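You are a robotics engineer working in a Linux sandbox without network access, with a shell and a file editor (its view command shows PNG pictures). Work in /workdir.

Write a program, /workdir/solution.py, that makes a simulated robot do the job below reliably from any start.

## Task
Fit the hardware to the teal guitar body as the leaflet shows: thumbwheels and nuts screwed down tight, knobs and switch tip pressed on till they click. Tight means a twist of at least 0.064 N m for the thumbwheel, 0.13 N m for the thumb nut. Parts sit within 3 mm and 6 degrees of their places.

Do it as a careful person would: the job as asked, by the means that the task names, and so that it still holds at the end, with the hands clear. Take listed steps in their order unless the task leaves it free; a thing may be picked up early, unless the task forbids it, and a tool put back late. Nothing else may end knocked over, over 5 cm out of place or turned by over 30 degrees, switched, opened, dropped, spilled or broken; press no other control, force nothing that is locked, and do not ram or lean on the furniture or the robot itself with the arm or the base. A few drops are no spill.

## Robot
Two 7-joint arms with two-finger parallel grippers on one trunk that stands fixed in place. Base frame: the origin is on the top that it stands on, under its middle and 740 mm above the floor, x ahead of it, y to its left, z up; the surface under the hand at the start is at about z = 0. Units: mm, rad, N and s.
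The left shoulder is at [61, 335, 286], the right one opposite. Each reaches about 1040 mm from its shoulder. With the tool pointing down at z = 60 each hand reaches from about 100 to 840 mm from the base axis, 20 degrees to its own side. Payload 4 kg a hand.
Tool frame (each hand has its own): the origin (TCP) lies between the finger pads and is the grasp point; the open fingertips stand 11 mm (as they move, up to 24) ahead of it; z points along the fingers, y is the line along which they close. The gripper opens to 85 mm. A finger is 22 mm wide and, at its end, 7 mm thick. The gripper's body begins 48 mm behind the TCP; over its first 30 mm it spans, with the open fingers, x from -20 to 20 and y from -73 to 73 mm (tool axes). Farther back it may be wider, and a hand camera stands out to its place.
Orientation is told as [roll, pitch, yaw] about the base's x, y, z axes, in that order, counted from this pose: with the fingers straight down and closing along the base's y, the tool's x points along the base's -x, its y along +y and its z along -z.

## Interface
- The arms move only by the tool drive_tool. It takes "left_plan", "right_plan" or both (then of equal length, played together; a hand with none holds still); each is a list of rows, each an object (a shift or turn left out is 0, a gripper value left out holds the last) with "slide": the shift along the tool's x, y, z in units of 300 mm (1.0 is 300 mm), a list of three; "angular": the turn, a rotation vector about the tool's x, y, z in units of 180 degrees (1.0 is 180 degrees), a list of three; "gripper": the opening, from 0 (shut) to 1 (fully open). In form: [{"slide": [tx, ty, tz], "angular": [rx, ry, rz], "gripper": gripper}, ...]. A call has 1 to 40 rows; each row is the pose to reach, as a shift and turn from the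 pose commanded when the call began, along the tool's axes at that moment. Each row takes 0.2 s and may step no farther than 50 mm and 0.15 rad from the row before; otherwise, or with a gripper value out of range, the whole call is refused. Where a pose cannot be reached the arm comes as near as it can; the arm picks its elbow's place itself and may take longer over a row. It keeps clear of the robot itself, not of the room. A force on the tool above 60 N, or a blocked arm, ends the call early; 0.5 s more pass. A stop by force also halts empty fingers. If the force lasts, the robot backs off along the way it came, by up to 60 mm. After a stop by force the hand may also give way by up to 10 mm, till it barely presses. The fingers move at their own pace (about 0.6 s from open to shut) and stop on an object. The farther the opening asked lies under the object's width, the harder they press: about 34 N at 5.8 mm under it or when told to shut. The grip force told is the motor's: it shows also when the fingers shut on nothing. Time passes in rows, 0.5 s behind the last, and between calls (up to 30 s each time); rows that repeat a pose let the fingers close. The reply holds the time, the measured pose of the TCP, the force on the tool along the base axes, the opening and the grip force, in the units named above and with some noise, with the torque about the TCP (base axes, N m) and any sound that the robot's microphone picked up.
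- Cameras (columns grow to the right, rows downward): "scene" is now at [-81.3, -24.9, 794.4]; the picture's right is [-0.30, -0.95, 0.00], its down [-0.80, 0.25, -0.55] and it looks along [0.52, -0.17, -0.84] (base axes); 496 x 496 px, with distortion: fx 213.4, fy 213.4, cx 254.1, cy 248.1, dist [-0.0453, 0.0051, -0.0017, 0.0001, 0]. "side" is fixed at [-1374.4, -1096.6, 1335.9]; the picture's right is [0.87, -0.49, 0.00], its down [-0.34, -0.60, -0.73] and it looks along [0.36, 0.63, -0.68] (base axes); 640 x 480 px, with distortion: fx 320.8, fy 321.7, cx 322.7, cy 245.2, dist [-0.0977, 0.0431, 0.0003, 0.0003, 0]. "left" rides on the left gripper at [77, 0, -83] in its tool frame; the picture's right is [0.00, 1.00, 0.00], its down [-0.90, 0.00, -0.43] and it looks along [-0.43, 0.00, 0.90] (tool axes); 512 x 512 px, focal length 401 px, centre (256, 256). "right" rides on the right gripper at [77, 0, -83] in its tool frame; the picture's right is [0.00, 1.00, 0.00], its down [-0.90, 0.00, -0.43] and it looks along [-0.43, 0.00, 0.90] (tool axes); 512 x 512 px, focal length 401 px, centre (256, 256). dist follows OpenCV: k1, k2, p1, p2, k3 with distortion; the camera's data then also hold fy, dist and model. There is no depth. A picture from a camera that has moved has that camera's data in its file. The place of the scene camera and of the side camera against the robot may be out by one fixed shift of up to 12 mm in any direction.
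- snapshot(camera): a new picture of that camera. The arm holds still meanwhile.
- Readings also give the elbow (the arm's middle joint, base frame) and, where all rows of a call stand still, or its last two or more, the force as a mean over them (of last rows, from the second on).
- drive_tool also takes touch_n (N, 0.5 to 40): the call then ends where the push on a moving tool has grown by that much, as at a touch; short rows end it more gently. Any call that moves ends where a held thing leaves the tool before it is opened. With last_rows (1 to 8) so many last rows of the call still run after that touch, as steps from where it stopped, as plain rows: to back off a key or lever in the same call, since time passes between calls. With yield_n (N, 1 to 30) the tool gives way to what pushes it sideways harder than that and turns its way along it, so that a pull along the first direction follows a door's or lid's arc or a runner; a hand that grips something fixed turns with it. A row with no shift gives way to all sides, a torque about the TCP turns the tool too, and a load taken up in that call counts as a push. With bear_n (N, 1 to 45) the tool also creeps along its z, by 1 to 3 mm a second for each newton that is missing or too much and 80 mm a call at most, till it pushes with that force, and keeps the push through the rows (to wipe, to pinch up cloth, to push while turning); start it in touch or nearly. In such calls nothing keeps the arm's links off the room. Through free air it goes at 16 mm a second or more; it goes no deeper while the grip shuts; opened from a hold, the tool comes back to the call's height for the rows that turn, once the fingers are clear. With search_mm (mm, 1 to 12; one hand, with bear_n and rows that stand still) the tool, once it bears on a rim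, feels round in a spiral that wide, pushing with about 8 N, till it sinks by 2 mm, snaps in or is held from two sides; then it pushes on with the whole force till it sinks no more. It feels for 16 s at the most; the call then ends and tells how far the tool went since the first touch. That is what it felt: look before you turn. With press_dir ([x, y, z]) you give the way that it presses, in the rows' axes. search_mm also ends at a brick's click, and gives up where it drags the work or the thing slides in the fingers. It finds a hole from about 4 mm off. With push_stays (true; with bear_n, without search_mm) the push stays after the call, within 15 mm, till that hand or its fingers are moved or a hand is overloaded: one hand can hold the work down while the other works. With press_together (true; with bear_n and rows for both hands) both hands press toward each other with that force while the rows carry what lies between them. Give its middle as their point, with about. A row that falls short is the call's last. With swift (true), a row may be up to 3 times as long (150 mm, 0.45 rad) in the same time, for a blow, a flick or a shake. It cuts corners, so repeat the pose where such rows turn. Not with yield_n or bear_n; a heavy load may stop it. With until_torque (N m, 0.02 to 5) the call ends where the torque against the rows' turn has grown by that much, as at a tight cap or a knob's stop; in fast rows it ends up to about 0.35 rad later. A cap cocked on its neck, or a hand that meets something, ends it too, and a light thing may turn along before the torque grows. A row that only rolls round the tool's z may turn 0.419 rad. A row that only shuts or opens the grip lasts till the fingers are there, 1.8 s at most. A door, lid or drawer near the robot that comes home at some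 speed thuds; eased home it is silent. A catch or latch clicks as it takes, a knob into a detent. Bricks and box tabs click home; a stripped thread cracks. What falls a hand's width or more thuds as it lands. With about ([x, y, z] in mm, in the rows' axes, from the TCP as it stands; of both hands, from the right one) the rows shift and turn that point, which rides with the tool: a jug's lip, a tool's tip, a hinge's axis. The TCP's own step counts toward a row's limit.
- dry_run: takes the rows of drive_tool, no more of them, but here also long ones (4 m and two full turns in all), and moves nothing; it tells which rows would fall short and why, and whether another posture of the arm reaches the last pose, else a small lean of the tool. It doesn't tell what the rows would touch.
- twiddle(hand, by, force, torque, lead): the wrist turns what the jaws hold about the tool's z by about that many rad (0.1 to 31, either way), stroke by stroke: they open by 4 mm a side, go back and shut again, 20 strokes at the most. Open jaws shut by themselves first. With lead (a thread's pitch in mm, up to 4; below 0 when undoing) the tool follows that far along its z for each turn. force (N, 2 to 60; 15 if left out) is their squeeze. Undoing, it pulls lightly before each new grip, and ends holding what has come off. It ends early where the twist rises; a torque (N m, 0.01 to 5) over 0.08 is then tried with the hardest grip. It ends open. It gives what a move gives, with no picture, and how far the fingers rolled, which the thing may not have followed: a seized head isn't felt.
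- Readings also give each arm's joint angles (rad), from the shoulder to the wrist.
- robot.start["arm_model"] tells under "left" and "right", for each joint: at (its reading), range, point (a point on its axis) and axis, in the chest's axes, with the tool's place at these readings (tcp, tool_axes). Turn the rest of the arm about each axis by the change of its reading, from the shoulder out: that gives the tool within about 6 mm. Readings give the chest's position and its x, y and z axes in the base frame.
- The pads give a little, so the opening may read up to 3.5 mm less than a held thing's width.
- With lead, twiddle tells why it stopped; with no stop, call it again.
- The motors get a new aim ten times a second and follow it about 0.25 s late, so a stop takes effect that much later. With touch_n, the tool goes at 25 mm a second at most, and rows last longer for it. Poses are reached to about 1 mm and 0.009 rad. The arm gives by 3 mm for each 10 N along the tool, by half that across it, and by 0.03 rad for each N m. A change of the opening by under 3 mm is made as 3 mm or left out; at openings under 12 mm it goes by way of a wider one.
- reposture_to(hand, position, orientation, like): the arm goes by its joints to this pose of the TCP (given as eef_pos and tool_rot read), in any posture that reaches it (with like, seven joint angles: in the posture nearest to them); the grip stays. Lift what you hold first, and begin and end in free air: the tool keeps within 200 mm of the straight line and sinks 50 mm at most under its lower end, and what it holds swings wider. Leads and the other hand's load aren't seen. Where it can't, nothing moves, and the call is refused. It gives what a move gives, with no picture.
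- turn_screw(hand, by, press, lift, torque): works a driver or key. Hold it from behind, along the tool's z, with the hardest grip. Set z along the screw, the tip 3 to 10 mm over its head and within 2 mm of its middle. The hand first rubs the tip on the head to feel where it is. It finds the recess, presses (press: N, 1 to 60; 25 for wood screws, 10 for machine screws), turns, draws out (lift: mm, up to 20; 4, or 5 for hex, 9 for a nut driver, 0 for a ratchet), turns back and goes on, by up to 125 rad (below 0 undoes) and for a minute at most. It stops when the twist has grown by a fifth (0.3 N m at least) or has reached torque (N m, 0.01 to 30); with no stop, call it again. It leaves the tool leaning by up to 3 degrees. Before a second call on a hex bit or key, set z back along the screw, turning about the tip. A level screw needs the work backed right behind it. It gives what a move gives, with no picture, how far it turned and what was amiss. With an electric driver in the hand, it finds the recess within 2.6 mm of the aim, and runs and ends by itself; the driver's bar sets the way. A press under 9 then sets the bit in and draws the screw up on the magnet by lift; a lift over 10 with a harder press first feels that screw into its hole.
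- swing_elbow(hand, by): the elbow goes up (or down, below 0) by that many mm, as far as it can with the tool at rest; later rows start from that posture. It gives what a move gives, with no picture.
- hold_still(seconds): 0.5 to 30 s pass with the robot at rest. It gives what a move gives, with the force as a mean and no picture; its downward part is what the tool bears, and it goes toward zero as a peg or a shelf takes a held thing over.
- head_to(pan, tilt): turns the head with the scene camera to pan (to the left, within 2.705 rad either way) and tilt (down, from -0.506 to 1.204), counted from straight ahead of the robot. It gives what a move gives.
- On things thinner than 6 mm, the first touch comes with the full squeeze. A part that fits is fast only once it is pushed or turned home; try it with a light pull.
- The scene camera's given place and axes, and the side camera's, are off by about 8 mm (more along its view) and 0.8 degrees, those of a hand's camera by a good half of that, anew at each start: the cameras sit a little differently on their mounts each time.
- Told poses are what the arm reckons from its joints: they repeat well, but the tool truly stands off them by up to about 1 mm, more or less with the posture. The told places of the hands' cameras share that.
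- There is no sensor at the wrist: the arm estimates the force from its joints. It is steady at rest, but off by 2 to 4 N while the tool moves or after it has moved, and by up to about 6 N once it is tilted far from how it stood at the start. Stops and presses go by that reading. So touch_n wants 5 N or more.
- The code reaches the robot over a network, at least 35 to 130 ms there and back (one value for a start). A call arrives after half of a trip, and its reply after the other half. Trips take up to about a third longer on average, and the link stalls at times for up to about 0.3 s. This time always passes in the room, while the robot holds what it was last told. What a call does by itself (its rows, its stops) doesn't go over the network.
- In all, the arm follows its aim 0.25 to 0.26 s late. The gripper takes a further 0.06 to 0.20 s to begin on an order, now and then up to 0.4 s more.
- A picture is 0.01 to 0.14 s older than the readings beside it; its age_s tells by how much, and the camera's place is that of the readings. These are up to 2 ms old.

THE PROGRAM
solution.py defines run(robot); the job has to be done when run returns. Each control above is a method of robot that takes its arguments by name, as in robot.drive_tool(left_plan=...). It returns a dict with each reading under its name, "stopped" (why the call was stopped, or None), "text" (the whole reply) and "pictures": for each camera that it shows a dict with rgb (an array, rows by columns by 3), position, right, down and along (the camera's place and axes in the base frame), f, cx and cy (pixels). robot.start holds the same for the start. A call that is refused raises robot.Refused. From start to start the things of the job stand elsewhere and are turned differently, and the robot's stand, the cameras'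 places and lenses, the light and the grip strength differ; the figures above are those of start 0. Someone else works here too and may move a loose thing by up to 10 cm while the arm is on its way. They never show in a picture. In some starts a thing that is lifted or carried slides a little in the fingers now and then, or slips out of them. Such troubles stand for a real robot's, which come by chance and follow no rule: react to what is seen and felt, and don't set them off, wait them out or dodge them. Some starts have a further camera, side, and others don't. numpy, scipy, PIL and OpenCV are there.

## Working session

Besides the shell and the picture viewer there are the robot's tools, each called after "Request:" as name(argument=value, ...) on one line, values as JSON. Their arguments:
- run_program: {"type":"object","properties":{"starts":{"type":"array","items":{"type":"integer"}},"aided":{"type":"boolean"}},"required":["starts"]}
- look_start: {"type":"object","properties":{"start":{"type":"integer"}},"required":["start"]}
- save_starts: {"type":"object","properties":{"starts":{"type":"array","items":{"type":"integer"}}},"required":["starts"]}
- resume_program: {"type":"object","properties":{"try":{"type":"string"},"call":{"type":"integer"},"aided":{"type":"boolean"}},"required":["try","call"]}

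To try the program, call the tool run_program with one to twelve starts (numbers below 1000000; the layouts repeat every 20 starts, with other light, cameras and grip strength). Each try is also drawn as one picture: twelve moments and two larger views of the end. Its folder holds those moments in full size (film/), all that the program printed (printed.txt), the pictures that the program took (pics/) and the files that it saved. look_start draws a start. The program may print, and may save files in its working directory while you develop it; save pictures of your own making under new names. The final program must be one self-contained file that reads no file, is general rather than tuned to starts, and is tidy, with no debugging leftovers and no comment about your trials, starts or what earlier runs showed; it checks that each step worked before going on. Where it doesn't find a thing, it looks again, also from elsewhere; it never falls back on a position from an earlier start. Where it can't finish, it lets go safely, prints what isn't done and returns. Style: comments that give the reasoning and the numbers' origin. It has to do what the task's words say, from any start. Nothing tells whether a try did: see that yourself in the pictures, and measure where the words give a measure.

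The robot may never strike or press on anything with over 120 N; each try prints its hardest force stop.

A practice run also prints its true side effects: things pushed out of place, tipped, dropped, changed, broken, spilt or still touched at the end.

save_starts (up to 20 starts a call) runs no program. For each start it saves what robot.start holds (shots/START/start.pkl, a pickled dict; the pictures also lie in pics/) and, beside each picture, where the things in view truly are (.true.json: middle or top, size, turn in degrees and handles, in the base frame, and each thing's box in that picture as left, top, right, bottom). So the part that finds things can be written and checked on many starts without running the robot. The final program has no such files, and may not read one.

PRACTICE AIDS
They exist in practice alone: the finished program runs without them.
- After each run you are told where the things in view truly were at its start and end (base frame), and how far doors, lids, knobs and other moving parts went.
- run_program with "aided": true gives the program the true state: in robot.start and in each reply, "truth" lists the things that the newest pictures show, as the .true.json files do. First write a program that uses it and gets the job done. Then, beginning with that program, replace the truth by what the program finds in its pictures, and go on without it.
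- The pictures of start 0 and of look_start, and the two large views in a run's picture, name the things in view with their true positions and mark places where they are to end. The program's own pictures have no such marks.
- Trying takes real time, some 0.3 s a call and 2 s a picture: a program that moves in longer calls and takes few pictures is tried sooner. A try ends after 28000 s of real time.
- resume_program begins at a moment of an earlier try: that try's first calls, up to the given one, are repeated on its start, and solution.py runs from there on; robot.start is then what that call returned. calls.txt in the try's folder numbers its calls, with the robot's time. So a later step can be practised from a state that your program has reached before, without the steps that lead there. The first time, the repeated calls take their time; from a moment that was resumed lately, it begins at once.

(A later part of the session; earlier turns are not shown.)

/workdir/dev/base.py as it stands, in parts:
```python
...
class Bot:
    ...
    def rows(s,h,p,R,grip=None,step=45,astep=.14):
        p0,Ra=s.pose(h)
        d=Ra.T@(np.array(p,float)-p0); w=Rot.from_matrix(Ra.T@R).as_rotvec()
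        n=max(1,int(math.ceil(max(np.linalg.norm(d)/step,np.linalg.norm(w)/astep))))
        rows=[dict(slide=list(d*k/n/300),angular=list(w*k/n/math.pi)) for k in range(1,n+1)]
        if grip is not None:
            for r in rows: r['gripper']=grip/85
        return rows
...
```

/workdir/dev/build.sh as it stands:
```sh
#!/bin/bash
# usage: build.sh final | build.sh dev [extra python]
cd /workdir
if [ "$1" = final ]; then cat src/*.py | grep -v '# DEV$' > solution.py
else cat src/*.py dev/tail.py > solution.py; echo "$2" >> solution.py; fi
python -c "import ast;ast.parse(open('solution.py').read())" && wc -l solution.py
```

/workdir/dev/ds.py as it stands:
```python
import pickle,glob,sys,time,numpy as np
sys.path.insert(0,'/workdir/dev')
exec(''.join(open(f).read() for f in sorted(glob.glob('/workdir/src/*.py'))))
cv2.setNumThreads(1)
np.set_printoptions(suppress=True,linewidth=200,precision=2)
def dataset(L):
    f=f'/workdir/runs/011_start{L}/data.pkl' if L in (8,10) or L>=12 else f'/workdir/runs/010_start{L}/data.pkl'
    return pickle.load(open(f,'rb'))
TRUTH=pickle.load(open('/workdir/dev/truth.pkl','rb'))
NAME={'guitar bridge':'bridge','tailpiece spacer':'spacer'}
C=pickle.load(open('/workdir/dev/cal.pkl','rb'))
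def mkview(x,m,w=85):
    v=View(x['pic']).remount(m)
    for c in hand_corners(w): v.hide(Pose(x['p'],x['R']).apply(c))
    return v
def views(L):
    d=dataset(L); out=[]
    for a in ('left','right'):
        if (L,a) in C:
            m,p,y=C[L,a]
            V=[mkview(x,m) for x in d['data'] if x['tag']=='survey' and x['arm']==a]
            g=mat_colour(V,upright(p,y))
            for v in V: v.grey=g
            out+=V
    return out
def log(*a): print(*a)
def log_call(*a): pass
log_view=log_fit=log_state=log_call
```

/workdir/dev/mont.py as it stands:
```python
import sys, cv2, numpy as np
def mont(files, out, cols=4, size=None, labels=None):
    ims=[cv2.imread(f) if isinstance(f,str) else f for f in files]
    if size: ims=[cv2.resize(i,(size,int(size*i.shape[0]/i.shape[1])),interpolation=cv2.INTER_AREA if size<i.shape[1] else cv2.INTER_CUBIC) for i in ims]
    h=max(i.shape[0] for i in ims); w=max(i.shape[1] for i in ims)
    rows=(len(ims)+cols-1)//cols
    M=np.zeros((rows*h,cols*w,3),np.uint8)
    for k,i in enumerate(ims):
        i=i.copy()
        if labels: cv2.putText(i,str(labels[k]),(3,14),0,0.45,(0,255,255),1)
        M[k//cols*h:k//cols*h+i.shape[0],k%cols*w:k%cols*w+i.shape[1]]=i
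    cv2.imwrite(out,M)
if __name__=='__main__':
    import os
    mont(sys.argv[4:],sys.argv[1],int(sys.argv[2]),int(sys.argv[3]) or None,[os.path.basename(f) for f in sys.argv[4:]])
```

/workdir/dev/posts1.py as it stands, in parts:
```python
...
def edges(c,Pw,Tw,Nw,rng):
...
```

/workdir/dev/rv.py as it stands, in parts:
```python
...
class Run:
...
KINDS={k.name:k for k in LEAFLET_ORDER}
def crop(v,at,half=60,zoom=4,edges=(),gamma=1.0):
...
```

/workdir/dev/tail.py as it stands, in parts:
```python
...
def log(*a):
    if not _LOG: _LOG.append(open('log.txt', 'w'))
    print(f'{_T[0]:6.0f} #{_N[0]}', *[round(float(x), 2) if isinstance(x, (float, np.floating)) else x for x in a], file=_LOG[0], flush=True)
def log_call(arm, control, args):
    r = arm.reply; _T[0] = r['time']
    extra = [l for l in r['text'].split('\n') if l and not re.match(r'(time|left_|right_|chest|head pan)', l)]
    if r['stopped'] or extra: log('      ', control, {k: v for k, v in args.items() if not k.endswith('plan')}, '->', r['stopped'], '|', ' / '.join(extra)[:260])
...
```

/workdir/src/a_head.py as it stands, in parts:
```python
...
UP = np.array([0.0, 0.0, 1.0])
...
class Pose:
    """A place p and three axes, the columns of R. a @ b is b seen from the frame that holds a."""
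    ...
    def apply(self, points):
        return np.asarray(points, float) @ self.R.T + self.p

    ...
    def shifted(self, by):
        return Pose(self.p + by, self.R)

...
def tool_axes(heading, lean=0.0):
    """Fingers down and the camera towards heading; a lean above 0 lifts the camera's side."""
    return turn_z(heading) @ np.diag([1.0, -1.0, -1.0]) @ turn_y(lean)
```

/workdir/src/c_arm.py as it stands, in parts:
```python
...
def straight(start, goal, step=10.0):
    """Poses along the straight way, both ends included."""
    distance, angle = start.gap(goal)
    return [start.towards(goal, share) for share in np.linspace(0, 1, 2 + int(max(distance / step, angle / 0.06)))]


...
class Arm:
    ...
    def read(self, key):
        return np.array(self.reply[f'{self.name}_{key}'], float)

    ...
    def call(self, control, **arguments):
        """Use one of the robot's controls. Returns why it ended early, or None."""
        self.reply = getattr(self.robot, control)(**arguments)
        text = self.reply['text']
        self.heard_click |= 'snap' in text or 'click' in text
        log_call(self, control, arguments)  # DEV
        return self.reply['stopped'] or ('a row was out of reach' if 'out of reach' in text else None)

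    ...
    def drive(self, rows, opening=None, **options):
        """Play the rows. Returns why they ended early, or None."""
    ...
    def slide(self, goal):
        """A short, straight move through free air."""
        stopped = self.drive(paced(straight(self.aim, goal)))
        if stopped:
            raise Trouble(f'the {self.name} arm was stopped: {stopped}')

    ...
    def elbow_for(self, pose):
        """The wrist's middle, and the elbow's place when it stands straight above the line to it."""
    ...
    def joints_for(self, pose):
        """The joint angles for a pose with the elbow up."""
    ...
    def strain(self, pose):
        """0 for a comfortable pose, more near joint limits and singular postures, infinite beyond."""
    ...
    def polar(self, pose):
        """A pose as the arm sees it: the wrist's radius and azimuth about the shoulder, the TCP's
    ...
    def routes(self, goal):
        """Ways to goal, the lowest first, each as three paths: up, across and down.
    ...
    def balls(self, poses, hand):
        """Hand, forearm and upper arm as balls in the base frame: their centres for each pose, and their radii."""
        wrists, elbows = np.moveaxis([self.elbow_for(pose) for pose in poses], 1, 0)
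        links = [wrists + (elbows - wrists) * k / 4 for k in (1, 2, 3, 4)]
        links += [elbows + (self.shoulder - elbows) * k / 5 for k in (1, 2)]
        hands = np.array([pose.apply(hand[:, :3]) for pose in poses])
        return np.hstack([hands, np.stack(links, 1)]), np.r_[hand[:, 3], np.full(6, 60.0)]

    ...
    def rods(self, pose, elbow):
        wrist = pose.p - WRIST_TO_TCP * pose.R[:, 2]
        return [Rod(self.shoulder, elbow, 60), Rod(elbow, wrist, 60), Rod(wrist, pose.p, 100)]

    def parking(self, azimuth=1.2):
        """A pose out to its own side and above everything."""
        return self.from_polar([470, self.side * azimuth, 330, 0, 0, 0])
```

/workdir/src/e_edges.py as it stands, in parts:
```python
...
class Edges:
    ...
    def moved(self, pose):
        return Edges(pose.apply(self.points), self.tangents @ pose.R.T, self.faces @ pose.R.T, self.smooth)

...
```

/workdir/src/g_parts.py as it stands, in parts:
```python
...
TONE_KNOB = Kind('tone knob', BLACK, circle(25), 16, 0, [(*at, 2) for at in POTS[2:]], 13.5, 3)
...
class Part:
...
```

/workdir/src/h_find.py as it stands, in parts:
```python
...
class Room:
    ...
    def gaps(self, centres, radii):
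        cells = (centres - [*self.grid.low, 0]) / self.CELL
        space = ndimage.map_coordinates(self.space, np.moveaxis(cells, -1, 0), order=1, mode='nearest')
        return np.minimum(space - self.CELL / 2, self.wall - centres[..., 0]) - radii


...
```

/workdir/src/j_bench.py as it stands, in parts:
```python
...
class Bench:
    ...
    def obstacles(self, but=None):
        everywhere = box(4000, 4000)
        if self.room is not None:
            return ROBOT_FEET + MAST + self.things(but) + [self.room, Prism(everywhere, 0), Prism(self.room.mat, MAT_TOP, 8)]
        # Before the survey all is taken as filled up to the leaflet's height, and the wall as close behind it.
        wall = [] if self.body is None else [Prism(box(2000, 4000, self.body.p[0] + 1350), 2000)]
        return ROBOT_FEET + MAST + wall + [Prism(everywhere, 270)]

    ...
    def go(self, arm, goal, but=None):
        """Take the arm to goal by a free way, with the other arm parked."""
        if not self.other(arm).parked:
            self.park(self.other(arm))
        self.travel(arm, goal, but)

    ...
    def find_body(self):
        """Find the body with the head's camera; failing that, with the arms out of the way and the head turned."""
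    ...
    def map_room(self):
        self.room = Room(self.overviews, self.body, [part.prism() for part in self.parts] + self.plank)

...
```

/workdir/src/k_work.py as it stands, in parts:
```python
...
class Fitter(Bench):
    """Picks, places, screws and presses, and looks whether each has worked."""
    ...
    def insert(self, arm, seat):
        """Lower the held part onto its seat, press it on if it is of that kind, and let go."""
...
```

View /tmp/m.png

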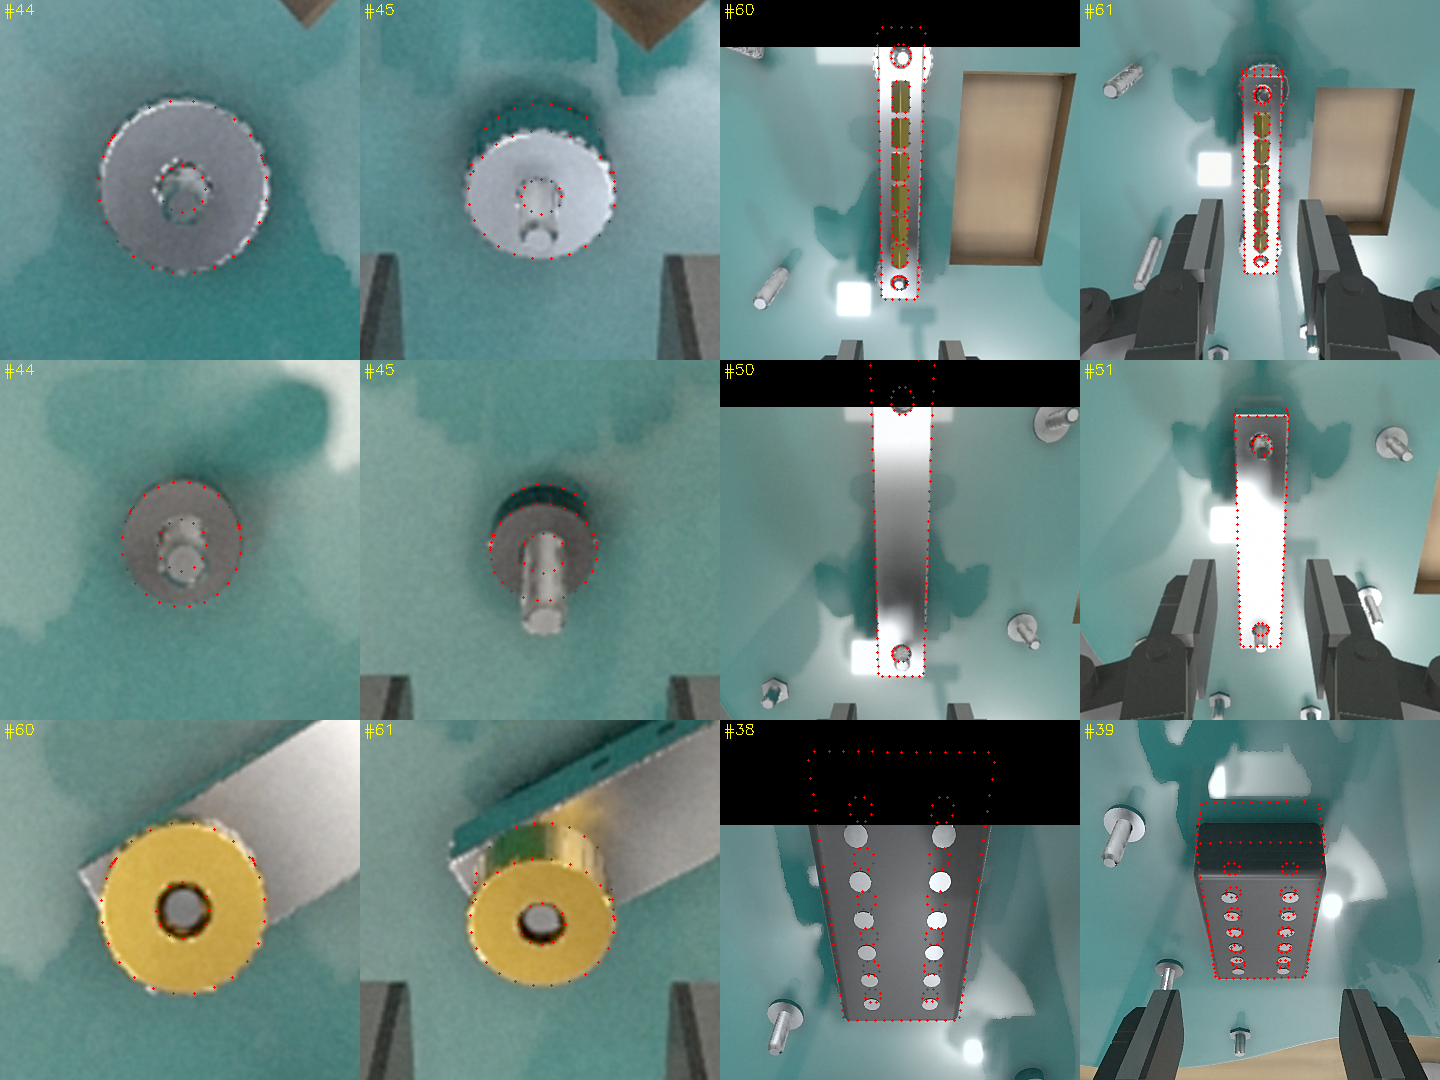

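View /tmp/m2.png

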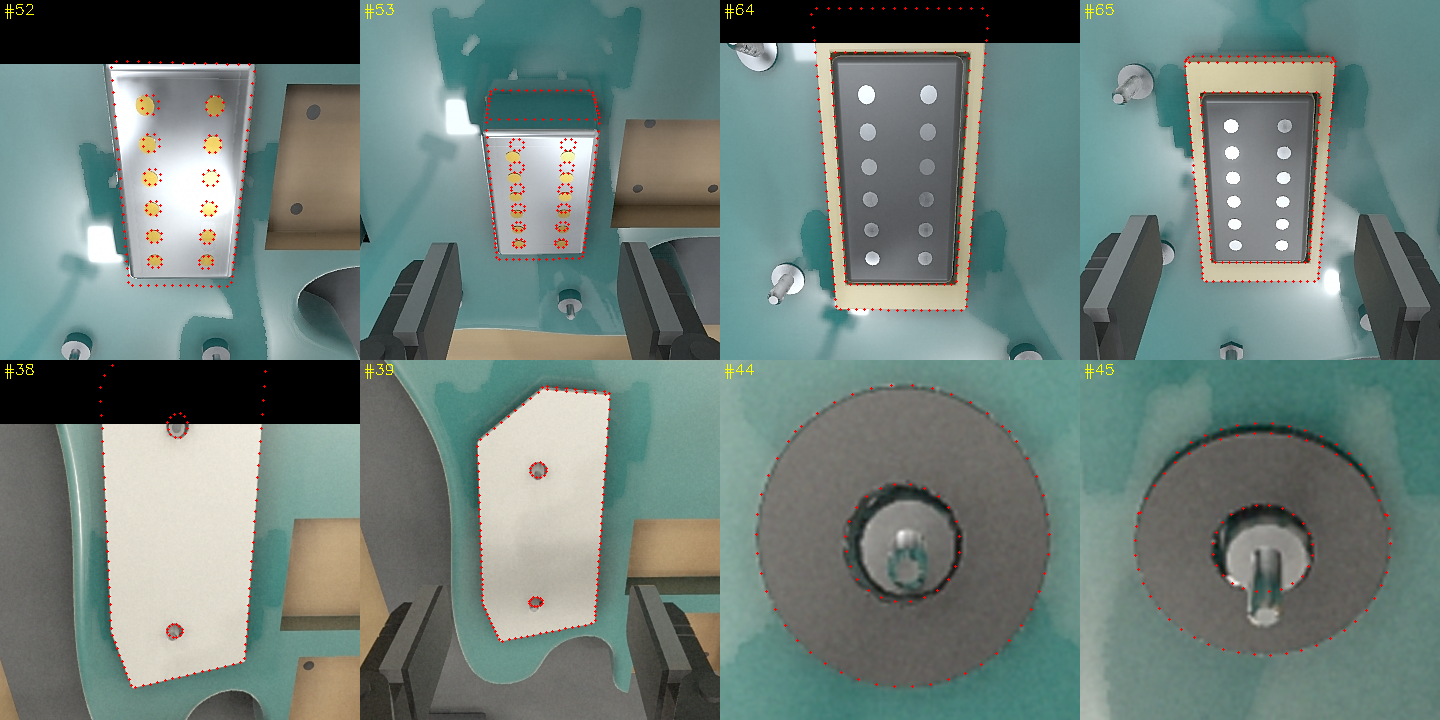

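```bash
cd /workdir; python - <<'E'
s=open('dev/tail.py').read()
s=s.replace("re.match(r'(time|left_|right_|chest|head pan)', l)]","re.match(r'(time|left_|right_|chest|head pan|(left|right) joints allow)', l)]")
open('dev/tail.py','w').write(s)
E
cat > /tmp/ex.py <<'E'
def run(robot):
    f = Fitter(robot); f.find_body()
    for arm, (u, v), heading in ((f.arms[0], (-41, -37), 2.6), (f.arms[0], (60, 60), 0.5), (f.arms[1], (-91, -41), 2.0), (f.arms[1], (97, 0), 0.0)):
        spot = f.body.apply([u, v, 0])
        pose = min((Pose([spot[0], spot[1], 310], tool_axes(heading + k * math.pi)) for k in (0, 1)), key=arm.strain)
        f.go(arm, pose)
        goal = Pose([spot[0], spot[1], 110], pose.R)
        def wait(n=2):
            for _ in range(n): arm.call('hold_still', seconds=0.5)
        def err(): return arm.pose.p - arm.aim.p
        def rot(): return Rotation.from_matrix(arm.pose.R @ arm.aim.R.T).as_rotvec(degrees=True)
        arm.slide(goal.shifted(22 * UP)); 
        log('== site', arm.name, goal.p, arm.read('joint angles'))
        for k in range(4): log('wait', k, err(), rot()); wait(1)
        for rep in range(2):
            for gap in (18, 14, 10, 6, 2, -2, -6):
                arm.drive(straight(arm.aim, goal.shifted(gap * UP), 1.5)[1:]); a = err(); wait(); log('step', gap, a, err(), rot())
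            arm.slide(goal.shifted(22 * UP)); wait(); log('up', err(), rot())
        for gap in (10, -6):
            arm.drive(straight(arm.aim, goal.shifted(gap * UP), 1.5)[1:], touch_n=7); a = err(); wait(); log('touchy', gap, a, err(), rot())
        for axis in (0, 1):
            base = arm.aim
            for d in (0.4, 0.8, 1.2, 1.6, 2.0, 1.6, 1.2, 0.8, 0.4, 0):
                arm.drive([base.shifted(np.eye(3)[axis] * d)]); wait(1); log('side', axis, d, arm.pose.p - base.p)
        for rep in range(3):
            base = arm.aim
            arm.drive([base.shifted(3 * (1 - k / 12) * np.array([math.cos(k * 1.57 + rep), math.sin(k * 1.57 + rep), 0.7 * math.cos(k * 2.4)])) for k in range(1, 13)]); wait(); log('dither', err(), rot())
        arm.slide(pose)
E
dev/build.sh dev "$(cat /tmp/ex.py)"
```

```text
2026 solution.py
```

Request:
run_program(starts=[5])

```text
start 5: the program ran to its end; ended at 569 s after 451 calls; force stops 0; side effects: none; picture: runs/013_start5/film.png
truly, at the start (base frame, mm): guitar bridge middle [349.0, 248.0, 9.0], turned -101.0 degrees; tailpiece middle [505.0, 240.0, 8.0], turned 97.0 degrees; neck pickup middle [147.0, -251.0, 11.0], turned -176.0 degrees; pickup ring middle [292.0, -249.0, 6.0], turned -90.0 degrees; bridge pickup middle [309.0, -338.0, 13.0], turned 129.0 degrees; pickup ring middle [598.0, -279.0, 4.0], turned -78.0 degrees; pickguard middle [472.0, -322.0, 16.0], turned -91.0 degrees; switch ring middle [470.0, -423.0, 16.0], turned -91.0 degrees; thumbwheel middle [574.0, 285.0, 4.0], turned -30.0 degrees; thumb nut middle [429.0, 375.0, 8.0], turned 84.0 degrees; thumb nut middle [290.0, 418.0, 8.0], turned 108.0 degrees; volume knob middle [104.0, 241.0, 8.0], turned -114.0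 degrees; volume knob middle [524.0, 369.0, 9.0], turned 124.0 degrees; tone knob middle [486.0, 422.0, 10.0], turned -61.0 degrees; tone knob middle [345.0, 353.0, 10.0], turned 70.0 degrees; leaflet middle [626.0, 0.0, 133.0], turned -90.0 degrees
truly, at the end (base frame, mm): guitar bridge middle [349.0, 248.0, 9.0], turned -101.0 degrees; tailpiece middle [505.0, 240.0, 8.0], turned 97.0 degrees; neck pickup middle [147.0, -251.0, 11.0], turned -176.0 degrees; pickup ring middle [292.0, -249.0, 6.0], turned -90.0 degrees; bridge pickup middle [309.0, -338.0, 13.0], turned 129.0 degrees; pickup ring middle [598.0, -279.0, 4.0], turned -78.0 degrees; pickguard middle [472.0, -322.0, 16.0], turned -91.0 degrees; switch ring middle [470.0, -423.0, 16.0], turned -91.0 degrees; thumbwheel middle [574.0, 285.0, 4.0], turned -30.0 degrees; thumb nut middle [429.0, 375.0, 8.0], turned 84.0 degrees; thumb nut middle [290.0, 418.0, 8.0], turned 108.0 degrees; volume knob middle [104.0, 241.0, 8.0], turned -114.0 degrees; volume knob middle [524.0, 369.0, 9.0], turned 124.0 degrees; tone knob middle [486.0, 422.0, 10.0], turned -61.0 degrees; tone knob middle [345.0, 353.0, 10.0], turned 70.0 degrees; valve cage middle [301.0, 750.0, 114.0], turned -90.0 degrees
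```

```bash
cd /workdir; cut -c11- runs/013_start5/log.txt | awk '/== site/{n++} n==1||n==3' | head -120
```

```text
== site left [311.59  54.68 110.  ] [ 0.82  0.39  0.    2.01 -0.01  0.74 -0.27]
wait 0 [0.41 0.12 0.3 ] [-0.14  0.22 -0.17]
wait 1 [0.51 0.02 0.6 ] [-0.25  0.15 -0.17]
wait 2 [0.51 0.02 0.5 ] [-0.25  0.15 -0.17]
wait 3 [0.51 0.02 0.6 ] [-0.25  0.15 -0.17]
step 18 [ 0.21 -0.18  0.2 ] [ 0.21 -0.18  0.4 ] [-0.25  0.15 -0.17]
step 14 [0.41 0.12 0.1 ] [0.51 0.02 0.3 ] [-0.25  0.15 -0.17]
step 10 [0.31 0.42 0.1 ] [0.31 0.32 0.3 ] [-0.25  0.15 -0.17]
step 6 [0.31 0.32 0.4 ] [0.41 0.32 0.4 ] [-0.25  0.15 -0.17]
step 2 [ 0.21  0.32 -0.1 ] [0.31 0.22 0.1 ] [-0.25  0.15 -0.17]
step -2 [0.31 0.12 0.7 ] [0.31 0.22 0.6 ] [-0.25  0.15 -0.17]
step -6 [0.41 0.12 0.3 ] [0.41 0.02 0.4 ] [-0.25  0.15 -0.17]
up [0.41 0.12 0.1 ] [-0.25  0.15 -0.17]
step 18 [0.51 0.32 0.1 ] [0.51 0.32 0.3 ] [-0.25  0.15 -0.17]
step 14 [ 0.21  0.02 -0.1 ] [ 0.21 -0.08  0.1 ] [-0.25  0.15 -0.17]
step 10 [0.01 0.12 0.  ] [0.11 0.02 0.2 ] [-0.25  0.15 -0.17]
step 6 [ 0.01  0.32 -0.2 ] [0.11 0.22 0.  ] [-0.25  0.15 -0.17]
step 2 [0.01 0.22 0.  ] [0.11 0.12 0.2 ] [-0.25  0.15 -0.17]
step -2 [ 0.41  0.02 -0.1 ] [0.51 0.02 0.1 ] [-0.25  0.15 -0.17]
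step -6 [0.01 0.32 0.4 ] [0.01 0.32 0.4 ] [-0.25  0.15 -0.17]
up [-0.09 -0.08  0.2 ] [-0.25  0.15 -0.17]
touchy 10 [0.21 0.62 0.4 ] [0.21 0.52 0.6 ] [-0.25  0.15 -0.17]
touchy -6 [0.41 0.22 0.4 ] [0.51 0.12 0.5 ] [-0.25  0.15 -0.17]
side 0 0.4 [0.51 0.12 0.5 ]
side 0 0.8 [0.51 0.12 0.5 ]
side 0 1.2 [1.61 0.12 0.2 ]
side 0 1.6 [1.61 0.12 0.2 ]
side 0 2.0 [1.61 0.22 0.2 ]
side 0 1.6 [1.61 0.22 0.2 ]
side 0 1.2 [1.61 0.22 0.2 ]
side 0 0.8 [1.61 0.12 0.2 ]
side 0 0.4 [0.51 0.12 0.4 ]
side 0 0 [0.51 0.12 0.4 ]
side 1 0.4 [0.51 0.12 0.4 ]
side 1 0.8 [0.51 0.92 0.4 ]
side 1 1.2 [0.51 0.92 0.4 ]
side 1 1.6 [0.51 0.92 0.4 ]
side 1 2.0 [0.41 2.02 0.3 ]
side 1 1.6 [0.41 2.02 0.3 ]
side 1 1.2 [0.61 0.92 0.2 ]
side 1 0.8 [0.61 0.92 0.2 ]
side 1 0.4 [0.61 0.92 0.2 ]
side 1 0 [0.61 0.42 0.3 ]
dither [0.11 0.52 0.3 ] [-0.25  0.15 -0.17]
dither [0.11 0.22 0.2 ] [-0.25  0.15 -0.17]
dither [ 0.31 -0.08 -0.2 ] [-0.25  0.15 -0.17]
== site right [305.85 104.51 110.  ] [ 0.85  0.65 -0.32  1.57  0.24  0.96  0.74]
wait 0 [ 0.25 -0.01 -0.3 ] [-0.15  0.06 -0.2 ]
wait 1 [ 0.15 -0.01  0.3 ] [ 0.   0.  -0.2]
wait 2 [ 0.15 -0.01  0.2 ] [ 0.   0.  -0.2]
wait 3 [ 0.15 -0.01  0.2 ] [ 0.   0.  -0.2]
step 18 [ 0.15 -0.11 -0.1 ] [ 0.15 -0.11  0.1 ] [ 0.   0.  -0.2]
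step 14 [0.35 0.29 0.1 ] [0.35 0.39 0.3 ] [ 0.   0.  -0.2]
step 10 [ 0.05 -0.21  0.  ] [ 0.15 -0.21  0.2 ] [ 0.   0.  -0.2]
step 6 [ 0.25 -0.31  0.5 ] [ 0.15 -0.41  0.5 ] [ 0.   0.  -0.2]
step 2 [ 0.35 -0.01 -0.6 ] [ 0.35  0.09 -0.2 ] [ 0.   0.  -0.2]
step -2 [ 0.05  0.09 -0.2 ] [0.15 0.29 0.1 ] [ 0.   0.  -0.2]
step -6 [ 0.35  0.29 -0.6 ] [ 0.35  0.39 -0.4 ] [ 0.   0.  -0.2]
up [-0.05 -0.01  0.  ] [ 0.   0.  -0.2]
step 18 [-0.15  0.09  0.1 ] [-0.15  0.09  0.2 ] [ 0.   0.  -0.2]
step 14 [ 0.35  0.29 -0.1 ] [0.35 0.29 0.  ] [ 0.   0.  -0.2]
step 10 [ 0.25 -0.61  0.2 ] [ 0.25 -0.41  0.3 ] [ 0.   0.  -0.2]
step 6 [ 0.35 -0.31  0.5 ] [ 0.35 -0.21  0.5 ] [ 0.   0.  -0.2]
step 2 [ 0.45  0.19 -0.5 ] [0.35 0.09 0.5 ] [ 0.   0.  -0.2]
step -2 [0.25 0.19 0.1 ] [0.25 0.29 0.4 ] [ 0.   0.  -0.2]
step -6 [ 0.55  0.19 -0.2 ] [0.55 0.29 0.  ] [ 0.   0.  -0.2]
up [ 0.55 -0.61 -0.4 ] [ 0.   0.  -0.2]
touchy 10 [0.45 0.29 0.  ] [0.45 0.39 0.1 ] [ 0.   0.  -0.2]
touchy -6 [ 0.15 -0.51 -0.5 ] [ 0.15 -0.41 -0.2 ] [ 0.   0.  -0.2]
side 0 0.4 [ 0.95 -0.21  0.  ]
side 0 0.8 [ 0.95 -0.21  0.  ]
side 0 1.2 [ 0.95 -0.21  0.  ]
side 0 1.6 [ 1.95 -0.31 -0.1 ]
side 0 2.0 [ 1.95 -0.31 -0.1 ]
side 0 1.6 [ 1.95 -0.31 -0.1 ]
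side 0 1.2 [ 1.95 -0.31 -0.1 ]
side 0 0.8 [ 1.05 -0.41 -0.2 ]
side 0 0.4 [ 1.05 -0.41 -0.2 ]
side 0 0 [ 0.05 -0.11 -0.3 ]
side 1 0.4 [0.05 0.19 0.1 ]
side 1 0.8 [0.25 0.69 0.2 ]
side 1 1.2 [ 0.35  1.49 -0.1 ]
side 1 1.6 [0.35 1.59 0.  ]
side 1 2.0 [ 0.35  1.49 -0.1 ]
side 1 1.6 [ 0.35  1.49 -0.1 ]
side 1 1.2 [ 0.35  1.59 -0.1 ]
side 1 0.8 [0.35 0.59 0.  ]
side 1 0.4 [0.35 0.59 0.  ]
side 1 0 [ 0.35 -0.61  0.  ]
dither [ 0.25 -0.51 -0.1 ] [ 0.   0.  -0.2]
dither [ 0.45 -0.01  0.3 ] [ 0.   0.  -0.2]
dither [ 0.55 -0.21  0.5 ] [ 0.   0.  -0.2]
```

```bash
cd /workdir; cat > /tmp/a.py <<'E'
import sys; sys.path.insert(0,'/workdir/dev')
from rv import *
R=Run('012_start2'); ims=[]
at=np.array([348,103.5,60])
for n in range(46,72):
    v=R[n]; print(n,(v.camera.p-at).round(),end=' ')
for n in (55,61,65,71):
    ims.append(crop(R[n],at,150,1,[],0.6))
    ims[-1]=crop(R[n],at,130,2,[],0.6)
mont(ims,'/tmp/m.png',2)
E
python /tmp/a.py; ls dev/v | head -50
```

```text
46 [ 79. 195.  94.] 47 [134. 207.  88.] 48 [ 22.   1. 154.] 49 [ 78.   1. 150.] 50 [ 25.   0. 144.] 51 [ 80.   1. 139.] 52 [-200.   60.   90.] 53 [-185.  112.   86.] 54 [-27.  19. 155.] 55 [  1.  65. 152.] 56 [-29.  19. 162.] 57 [ -1.  66. 157.] 58 [-28.  18. 161.] 59 [ -1.  66. 157.] 60 [-29.  18. 161.] 61 [ -1.  66. 157.] 62 [244. 312.  79.] 63 [297. 326.  73.] 64 [ 69. -14. 146.] 65 [119. -43. 139.] 66 [ 72. -16. 149.] 67 [120. -44. 145.] 68 [ 63. -10. 162.] 69 [110. -39. 157.] 70 [ 63. -10. 163.] 71 [111. -38. 158.] a.png
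a1.png
a2.png
b.png
c.png
scenes0.png
scenes10.png
```

View /tmp/m.png

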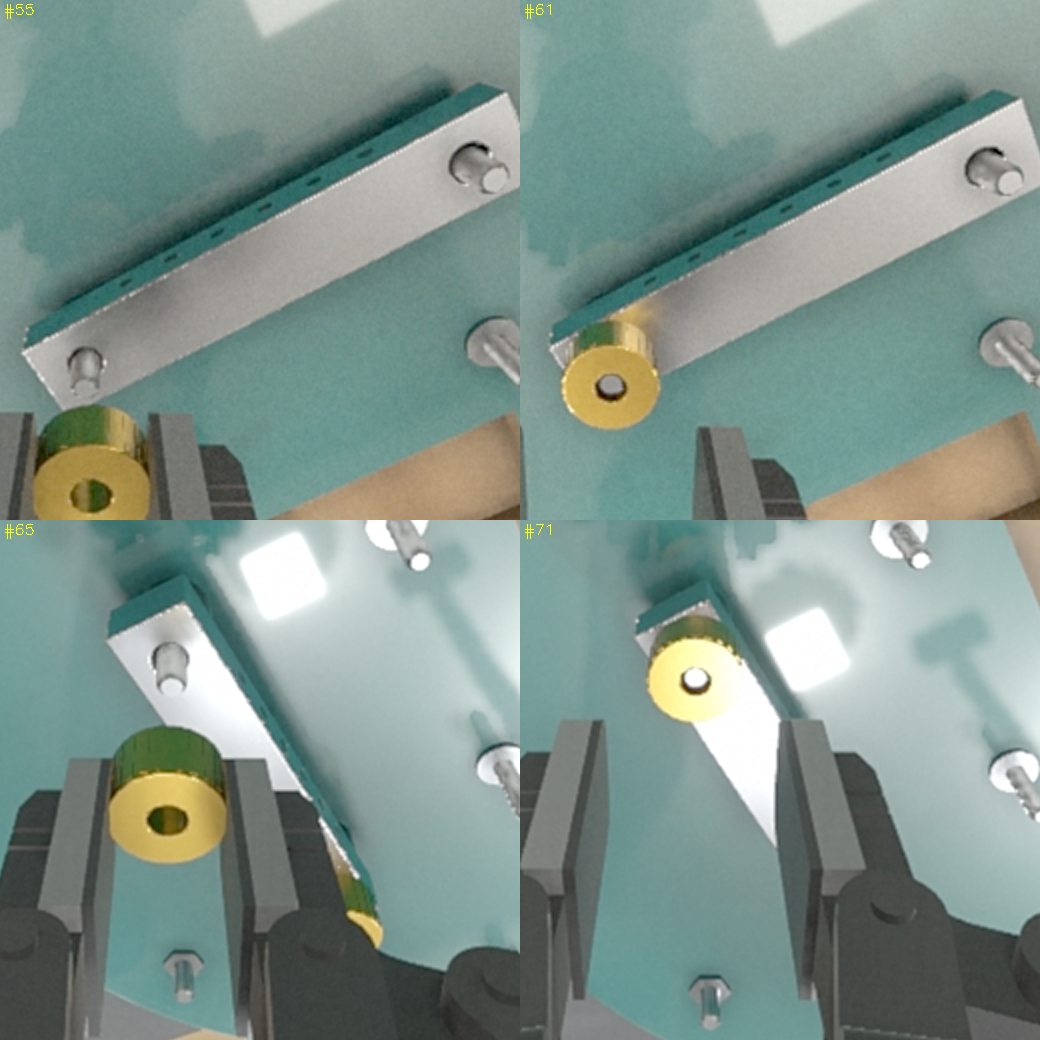

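```bash
cd /workdir; grep ' found ' runs/012_start9/log.txt | tail -3; cat > /tmp/a.py <<'E'
import sys; sys.path.insert(0,'/workdir/dev')
from rv import *
R=Run('012_start9'); ims=[]
for n,at in ((67,[284,175,57]),(68,[284,175,57]),(69,[284,175,57]),(71,[284,175,57]),(72,None),(73,[470,350,14]),(74,[470,350,14]),(75,[470,350,14])):
    v=R[n]; e=[]
    if at is None: h=v.tool@Pose(*v.meta['held']); at=h.apply([0,0,8]); e=[TONE_KNOB.edges.moved(h)]
    ims.append(crop(v,at,90,2,e,0.6))
R=Run('012_start2')
for n in (65,67): ims.append(crop(R[n],[350,95,60],45,4,[],0.5))
mont(ims,'/tmp/m.png',4)
E
python /tmp/a.py
```

```text
   221 #33 found switch tip [348.57 428.54   8.05] 2.79 lies [np.float64(0.76)]
   630 #67 found tone knob [284.53 174.19  58.66] 1.11 lies [np.float64(0.58)]
   748 #75 found tone knob [323.42 526.53   8.  ] -0.0  [np.float64(0.61)]
```

View /tmp/m.png

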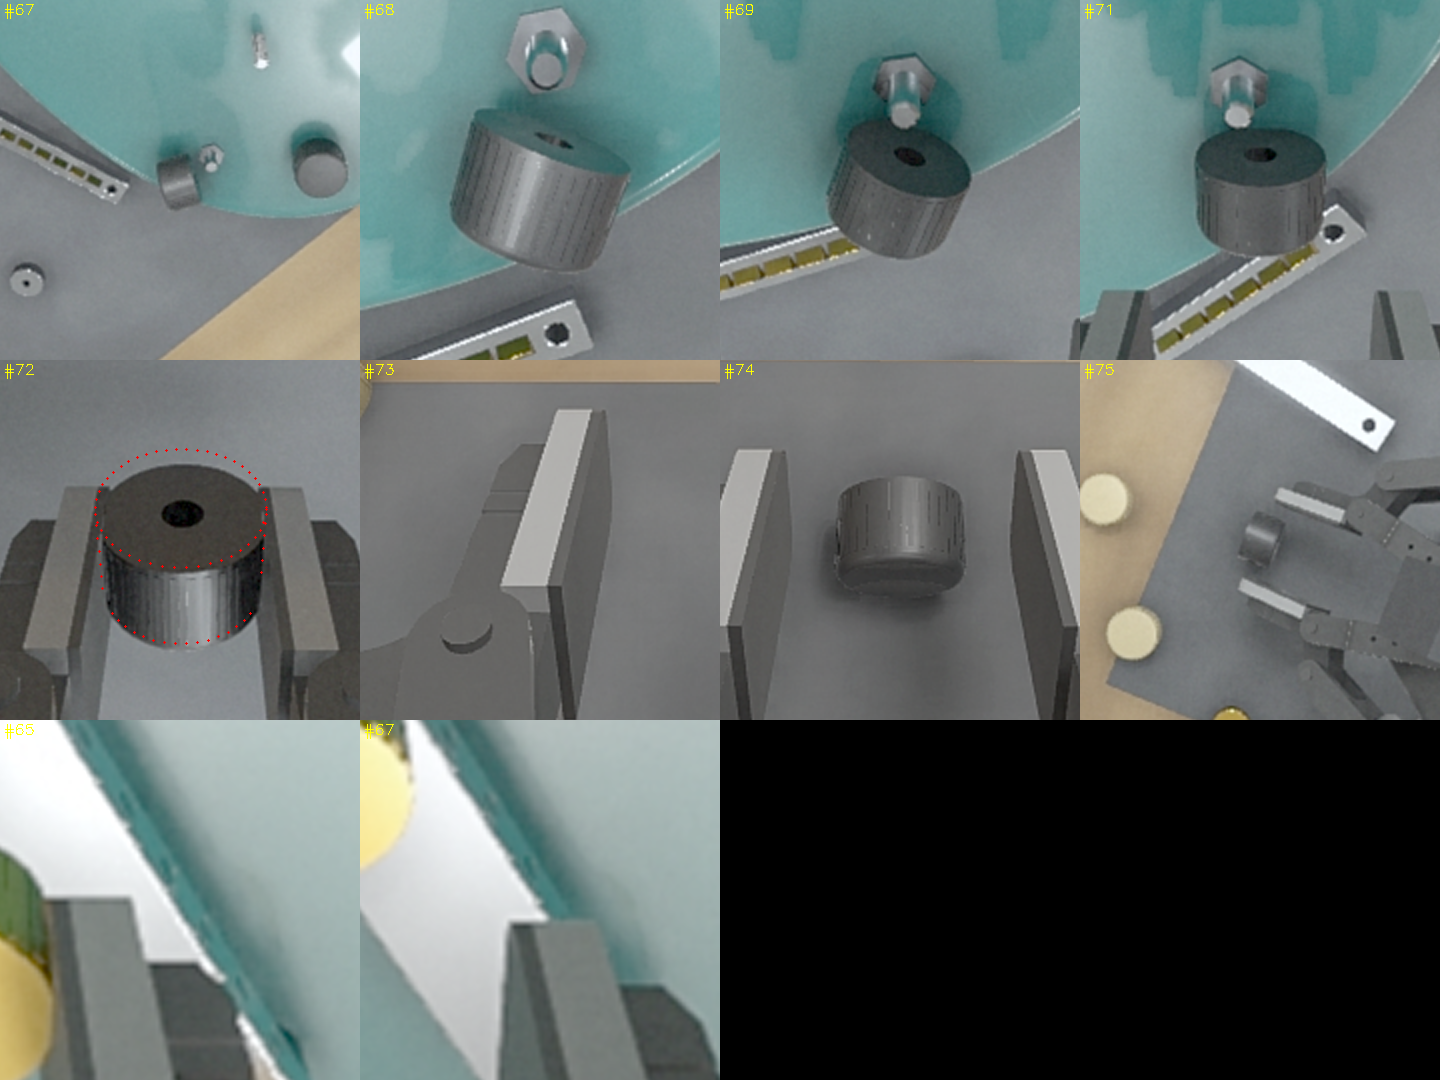

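```bash
cd /workdir; cat dev/t_plan.py; cat dev/t_why.py | head -40
```

```text
from ds import *
R=pickle.load(open('dev/find.pkl','rb')); K={k.name:k for k in LEAFLET_ORDER}
class Rb: start={f'{n}_{k}':v for n in('left','right') for k,v in (('eef_pos',[0,0,0]),('tool_rot',[0,0,0]))}
def bench(L):
    b=Fitter(Rb); m,p,y=C[L,'left']; b.body=upright(p,y)
    P=select([(s,Part(K[n],Pose(p,Rm))) for s,n,p,Rm in R[L] if s>.5 or True],[])
    P=[p for p in P if b.body.local(p.middle)[0]>-480]
    b.parts=P; b.room=Room(views(L),b.body,[q.prism() for q in P])
    for p in P: b.ground(p)
    kept=[part.pose.apply(lifted(box(100, 24) if part.kind is GUARD else circle(24), 0)) for part in P if part.kind.rest]
    if kept: b.plank=[Prism(hull(np.vstack(kept)), b.room.floor(kept[0].mean(0)) + GUARD.rest, 0.5)]
    return b
def one(L):
    b=bench(L); out=[]; t0=time.time()
    for kind in LEAFLET_ORDER:
        for seat in kind.seats:
            loose=[p for p in b.parts if p.kind is kind and p.seat is None]
            if not loose: b.parts.append(Part(kind,b.body@seat)); b.parts[-1].seat=seat; out.append(kind.name[:5]+':-'); continue
            o=''
            for it in range(4):
                ms=[m for m in (b.next_move(p,seat) for p in loose) if m]
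                if not ms: o+='NONE'; part=loose[0]; break
                t=b.body@seat; m=min(ms,key=lambda m:m.cost+3*(m.target.gap(t)[0]>1)); part=m.part
                for a in b.arms: a.parked=a is not m.arm
                held=m.pick.inverse()@part.pose; pl=b.placing(m.arm,kind,held,m.width,m.target,b.obstacles(part)).pose
                drop=(pl@held).p[2]-m.target.p[2]; lean=math.asin(m.pick.R[2,0])
                o+=f'{m.arm.name[0]}{m.cost:.1f}'+(f'/l{lean:.2f}' if abs(lean)>.01 else '')+(f'/d{drop:.0f}' if drop>.1 else '')+(f'/w{m.width:.0f}' if kind.period else '')
                part.pose=m.target
                if m.target.gap(t)[0]<1: break
                o+='>'
            if kind in TORQUES:
                tool=tool_for(holds(kind)[0],0,-11); fr=b.body@seat
                o+='T'+'%.1f'%min(b.easiest(a,[fr@x@tool for x in kind.alike()],hand_balls(19,10),b.obstacles(part)).cost for a in b.arms)
            part.seat=seat; part.pose=b.body@seat; out.append(kind.name.replace(' ','')[:3]+kind.name[-2:]+':'+o)
    return f'L{L} {time.time()-t0:.0f}s '+' '.join(out)
if __name__=='__main__':
    from multiprocessing import Pool
    for r in Pool(2).imap(one,[int(a) for a in sys.argv[1:]] or range(20)): print(r,flush=True)
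from t_plan import *
from mont import mont
T=[];lab=[]
def why(L,kind):
    b=bench(L)
    for k in LEAFLET_ORDER[:LEAFLET_ORDER.index(kind)]:
        for p,s in zip([p for p in b.parts if p.kind is k],k.seats): p.seat=s; p.pose=b.body@s
    for part in [p for p in b.parts if p.kind is kind]:
        obs=b.obstacles(part); best=[]
        names=['feet']*len(ROBOT_FEET)+['mast']*2+['body']+['fit']*len(FITTINGS)+['plank']*len(b.plank)+[p.kind.name for p in b.parts if p is not part]+['room','table','mat']
        for g in grips(part):
            for a in b.arms:
                for al in ([Pose()] if part.lies else kind.alike()):
                    pose=part.frame@al@g.tool; st=max(a.strain(pose),a.strain(pose.shifted(50*UP)))
                    if st<99:
                        c,r=a.balls([pose.shifted(x*UP) for x in (0,15,40,75)],hand_balls(g.width,SPARE))
                        G=np.array([o.gaps(c,r).min(0) for o in obs]); i,j=np.unravel_index(G.argmin(),G.shape)
                        best.append((round(G.min(),1),a.name,round(g.cost,2),round(math.asin(pose.R[2,0]),2),names[i],hand_balls(g.width,SPARE)[min(j,38)].round().tolist()))
        best.sort(key=lambda x:-x[0]); print(L,kind.name,part.middle,b.body.local(part.middle),len(best),best[:2], 'spots',len(b.free_spots(part,part.middle)))
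        if not best or best[0][0]<0:
            V=[v for v in views(L) if v.shows(v.project(part.middle[None]))[0]]; V.sort(key=lambda v:np.linalg.norm((v.camera.p-part.middle)[:2]))
            G=Grid(part.middle[:2]-150,part.middle[:2]+150,1.2); im=np.clip(V[0].colours(V[0].project(G.at(5))),0,255).astype(np.uint8)[...,::-1].copy()
            h=b.room.grid.lookup(b.room.heights.astype(np.float32),G.at(0)); im[h>0]=im[h>0]*.6+.4*cv2.applyColorMap(np.clip(h*.9,0,255).astype(np.uint8),cv2.COLORMAP_JET)[h>0]
            T.append(im[::-1,::-1].copy()); lab.append(f'{L} {kind.name}')
for L,k in ((2,BRIDGE),(3,TIP),(6,TIP),(9,TIP),(15,TIP),(16,TIP),(19,TIP),(8,SPACER),(8,RING),(9,RING),(17,BLACK_PICKUP),(18,VOLUME_KNOB)): why(L,k)
mont(T,'dev/v/a.png',6,None,lab)
```

```bash
cd /workdir; cat >> dev/rv.py <<'E'

class Fake:
    """Enough of a robot for planning."""
    class Refused(Exception): pass
    start={f'{n}_{k}':v for n in('left','right') for k,v in (('eef_pos',[0,0,0]),('tool_rot',[0,0,0]),('gripper_width',85))}
def set_pose(arm,pose,w=None):
    r=arm.reply=dict(arm.reply); n=arm.name
    r[n+'_eef_pos']=pose.p; r[n+'_tool_rot']=Rotation.from_matrix(pose.R@np.diag([-1.,1,-1])).as_euler('xyz')
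    r[n+'_joint angles']=arm.joints_for(pose); r[n+'_elbow']=arm.elbow_for(pose)[1]; arm.aim=pose
    if w is not None: r[n+'_gripper_width']=w
def offline(b):
    for a in b.arms:
        a.can_follow=lambda rows:True; a.raise_elbow=lambda:None; a.settle=lambda:None
        def drive(rows,opening=None,a=a,**o): set_pose(a,rows[-1],opening); a.last=rows
        a.drive=drive
    return b
def from_survey(R):
    b=Fitter(Fake); s=R.state; b.body=Pose(*s['body']); b.parts=[Part(KINDS[k],Pose(p,Rm)) for k,p,Rm in s['parts']]
    b.overviews=[R[n] for n in R.meta if R.meta[n]['grey'] is None]
    for a,m,g in zip(b.arms,s['mounts'],s['greys']): a.mount=m; a.grey=g; set_pose(a,a.parking()); a.parked=True
    b.map_room(); return offline(b)
E
cat > /tmp/a.py <<'E'
import sys; sys.path.insert(0,'/workdir/dev')
from rv import *
R=Run('012_start9'); b=from_survey(R); L,A=b.arms
set_pose(A,R[74].tool,35); A.parked=False
print(A.aim.p,A.strain(A.aim),A.polar(A.aim),A.read('joint angles'))
hand=A.hand(); obs=b.obstacles()+L.rods(L.pose,L.read('elbow'))
for up,ac,dn in A.routes(A.parking()):
    c,r=A.balls(ac,hand); G=[o.gaps(c,r+7).min() for o in obs]; c,r=A.balls(up+dn,hand); H=[o.gaps(c,r).min() for o in obs]
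    print(round(up[-1].p[2]),round(ac[len(ac)//2].p[2]),round(min(G)),type(obs[np.argmin(G)]).__name__,round(min(H)),type(obs[np.argmin(H)]).__name__, max(map(A.strain,ac)))
E
python /tmp/a.py; grep -n '#7[45] ' runs/012_start9/log.txt | cut -c1-220; awk '$2>=735 && $2<=752' runs/012_start9/calls.txt
```

```text
[447.8 350.8  64. ] 0.4491575481950599 [694.37   1.38  64.    -0.95  -0.18  -1.37] [ 1.38  1.35  0.    0.66  1.06  1.17 -1.85]
304 330 -53 Room 10 Rod 0.8379804061979759
304 330 4 Rod 10 Rod 0.8379804061979759
304 330 -117 Room 10 Rod inf
304 330 4 Rod 10 Rod 0.8379804061979759
304 330 4 Rod 10 Rod 0.8379804061979759
304 330 -8 Room 10 Rod 0.8379804061979759
304 365 -46 Room 10 Rod 0.8338092435869342
304 365 4 Rod 10 Rod 0.8338092435869342
304 365 -101 Room 10 Rod inf
304 365 4 Rod 10 Rod 0.8338092435869342
304 365 4 Rod 10 Rod 0.8338092435869342
304 365 -8 Room 10 Rod 0.8338092435869342
304 380 -43 Room 10 Rod 0.8320034991703155
304 380 4 Rod 10 Rod 0.8320034991703155
304 380 -94 Room 10 Rod inf
304 380 4 Rod 10 Rod 0.8320034991703155
304 380 4 Rod 10 Rod 0.8320034991703155
304 380 -8 Room 10 Rod 0.8320034991703155
307:   738 #74 loose tone knob at [471.93 350.3   11.01] off [ 3.55 -0.84 -3.6 ] -0.01 match [0.   0.54] paint 1.0
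308:   739 #74        drive_tool {} -> None | left joints allow a turn about the tool's z of: [3.84, -3.84]
309:   746 #74        drive_tool {} -> None | left joints allow a turn about the tool's z of: [2.793, -4.887]
310:   748 #75 found tone knob [323.42 526.53   8.  ] -0.0  [np.float64(0.61)]
311:   748 #75 --- tone knob [-148.  -68.    2.]
312:   754 #75        drive_tool {} -> None | left joints allow a turn about the tool's z of: [2.269, -5.585]
614 735.5 s hold_still
615 736.6 s hold_still
616 737.7 s hold_still
617 737.8 s snapshot
618 739.3 s drive_tool
619 740.6 s dry_run
620 746.0 s drive_tool
621 747.1 s hold_still
622 748.2 s hold_still
623 748.3 s snapshot
624 751.1 s dry_run
```

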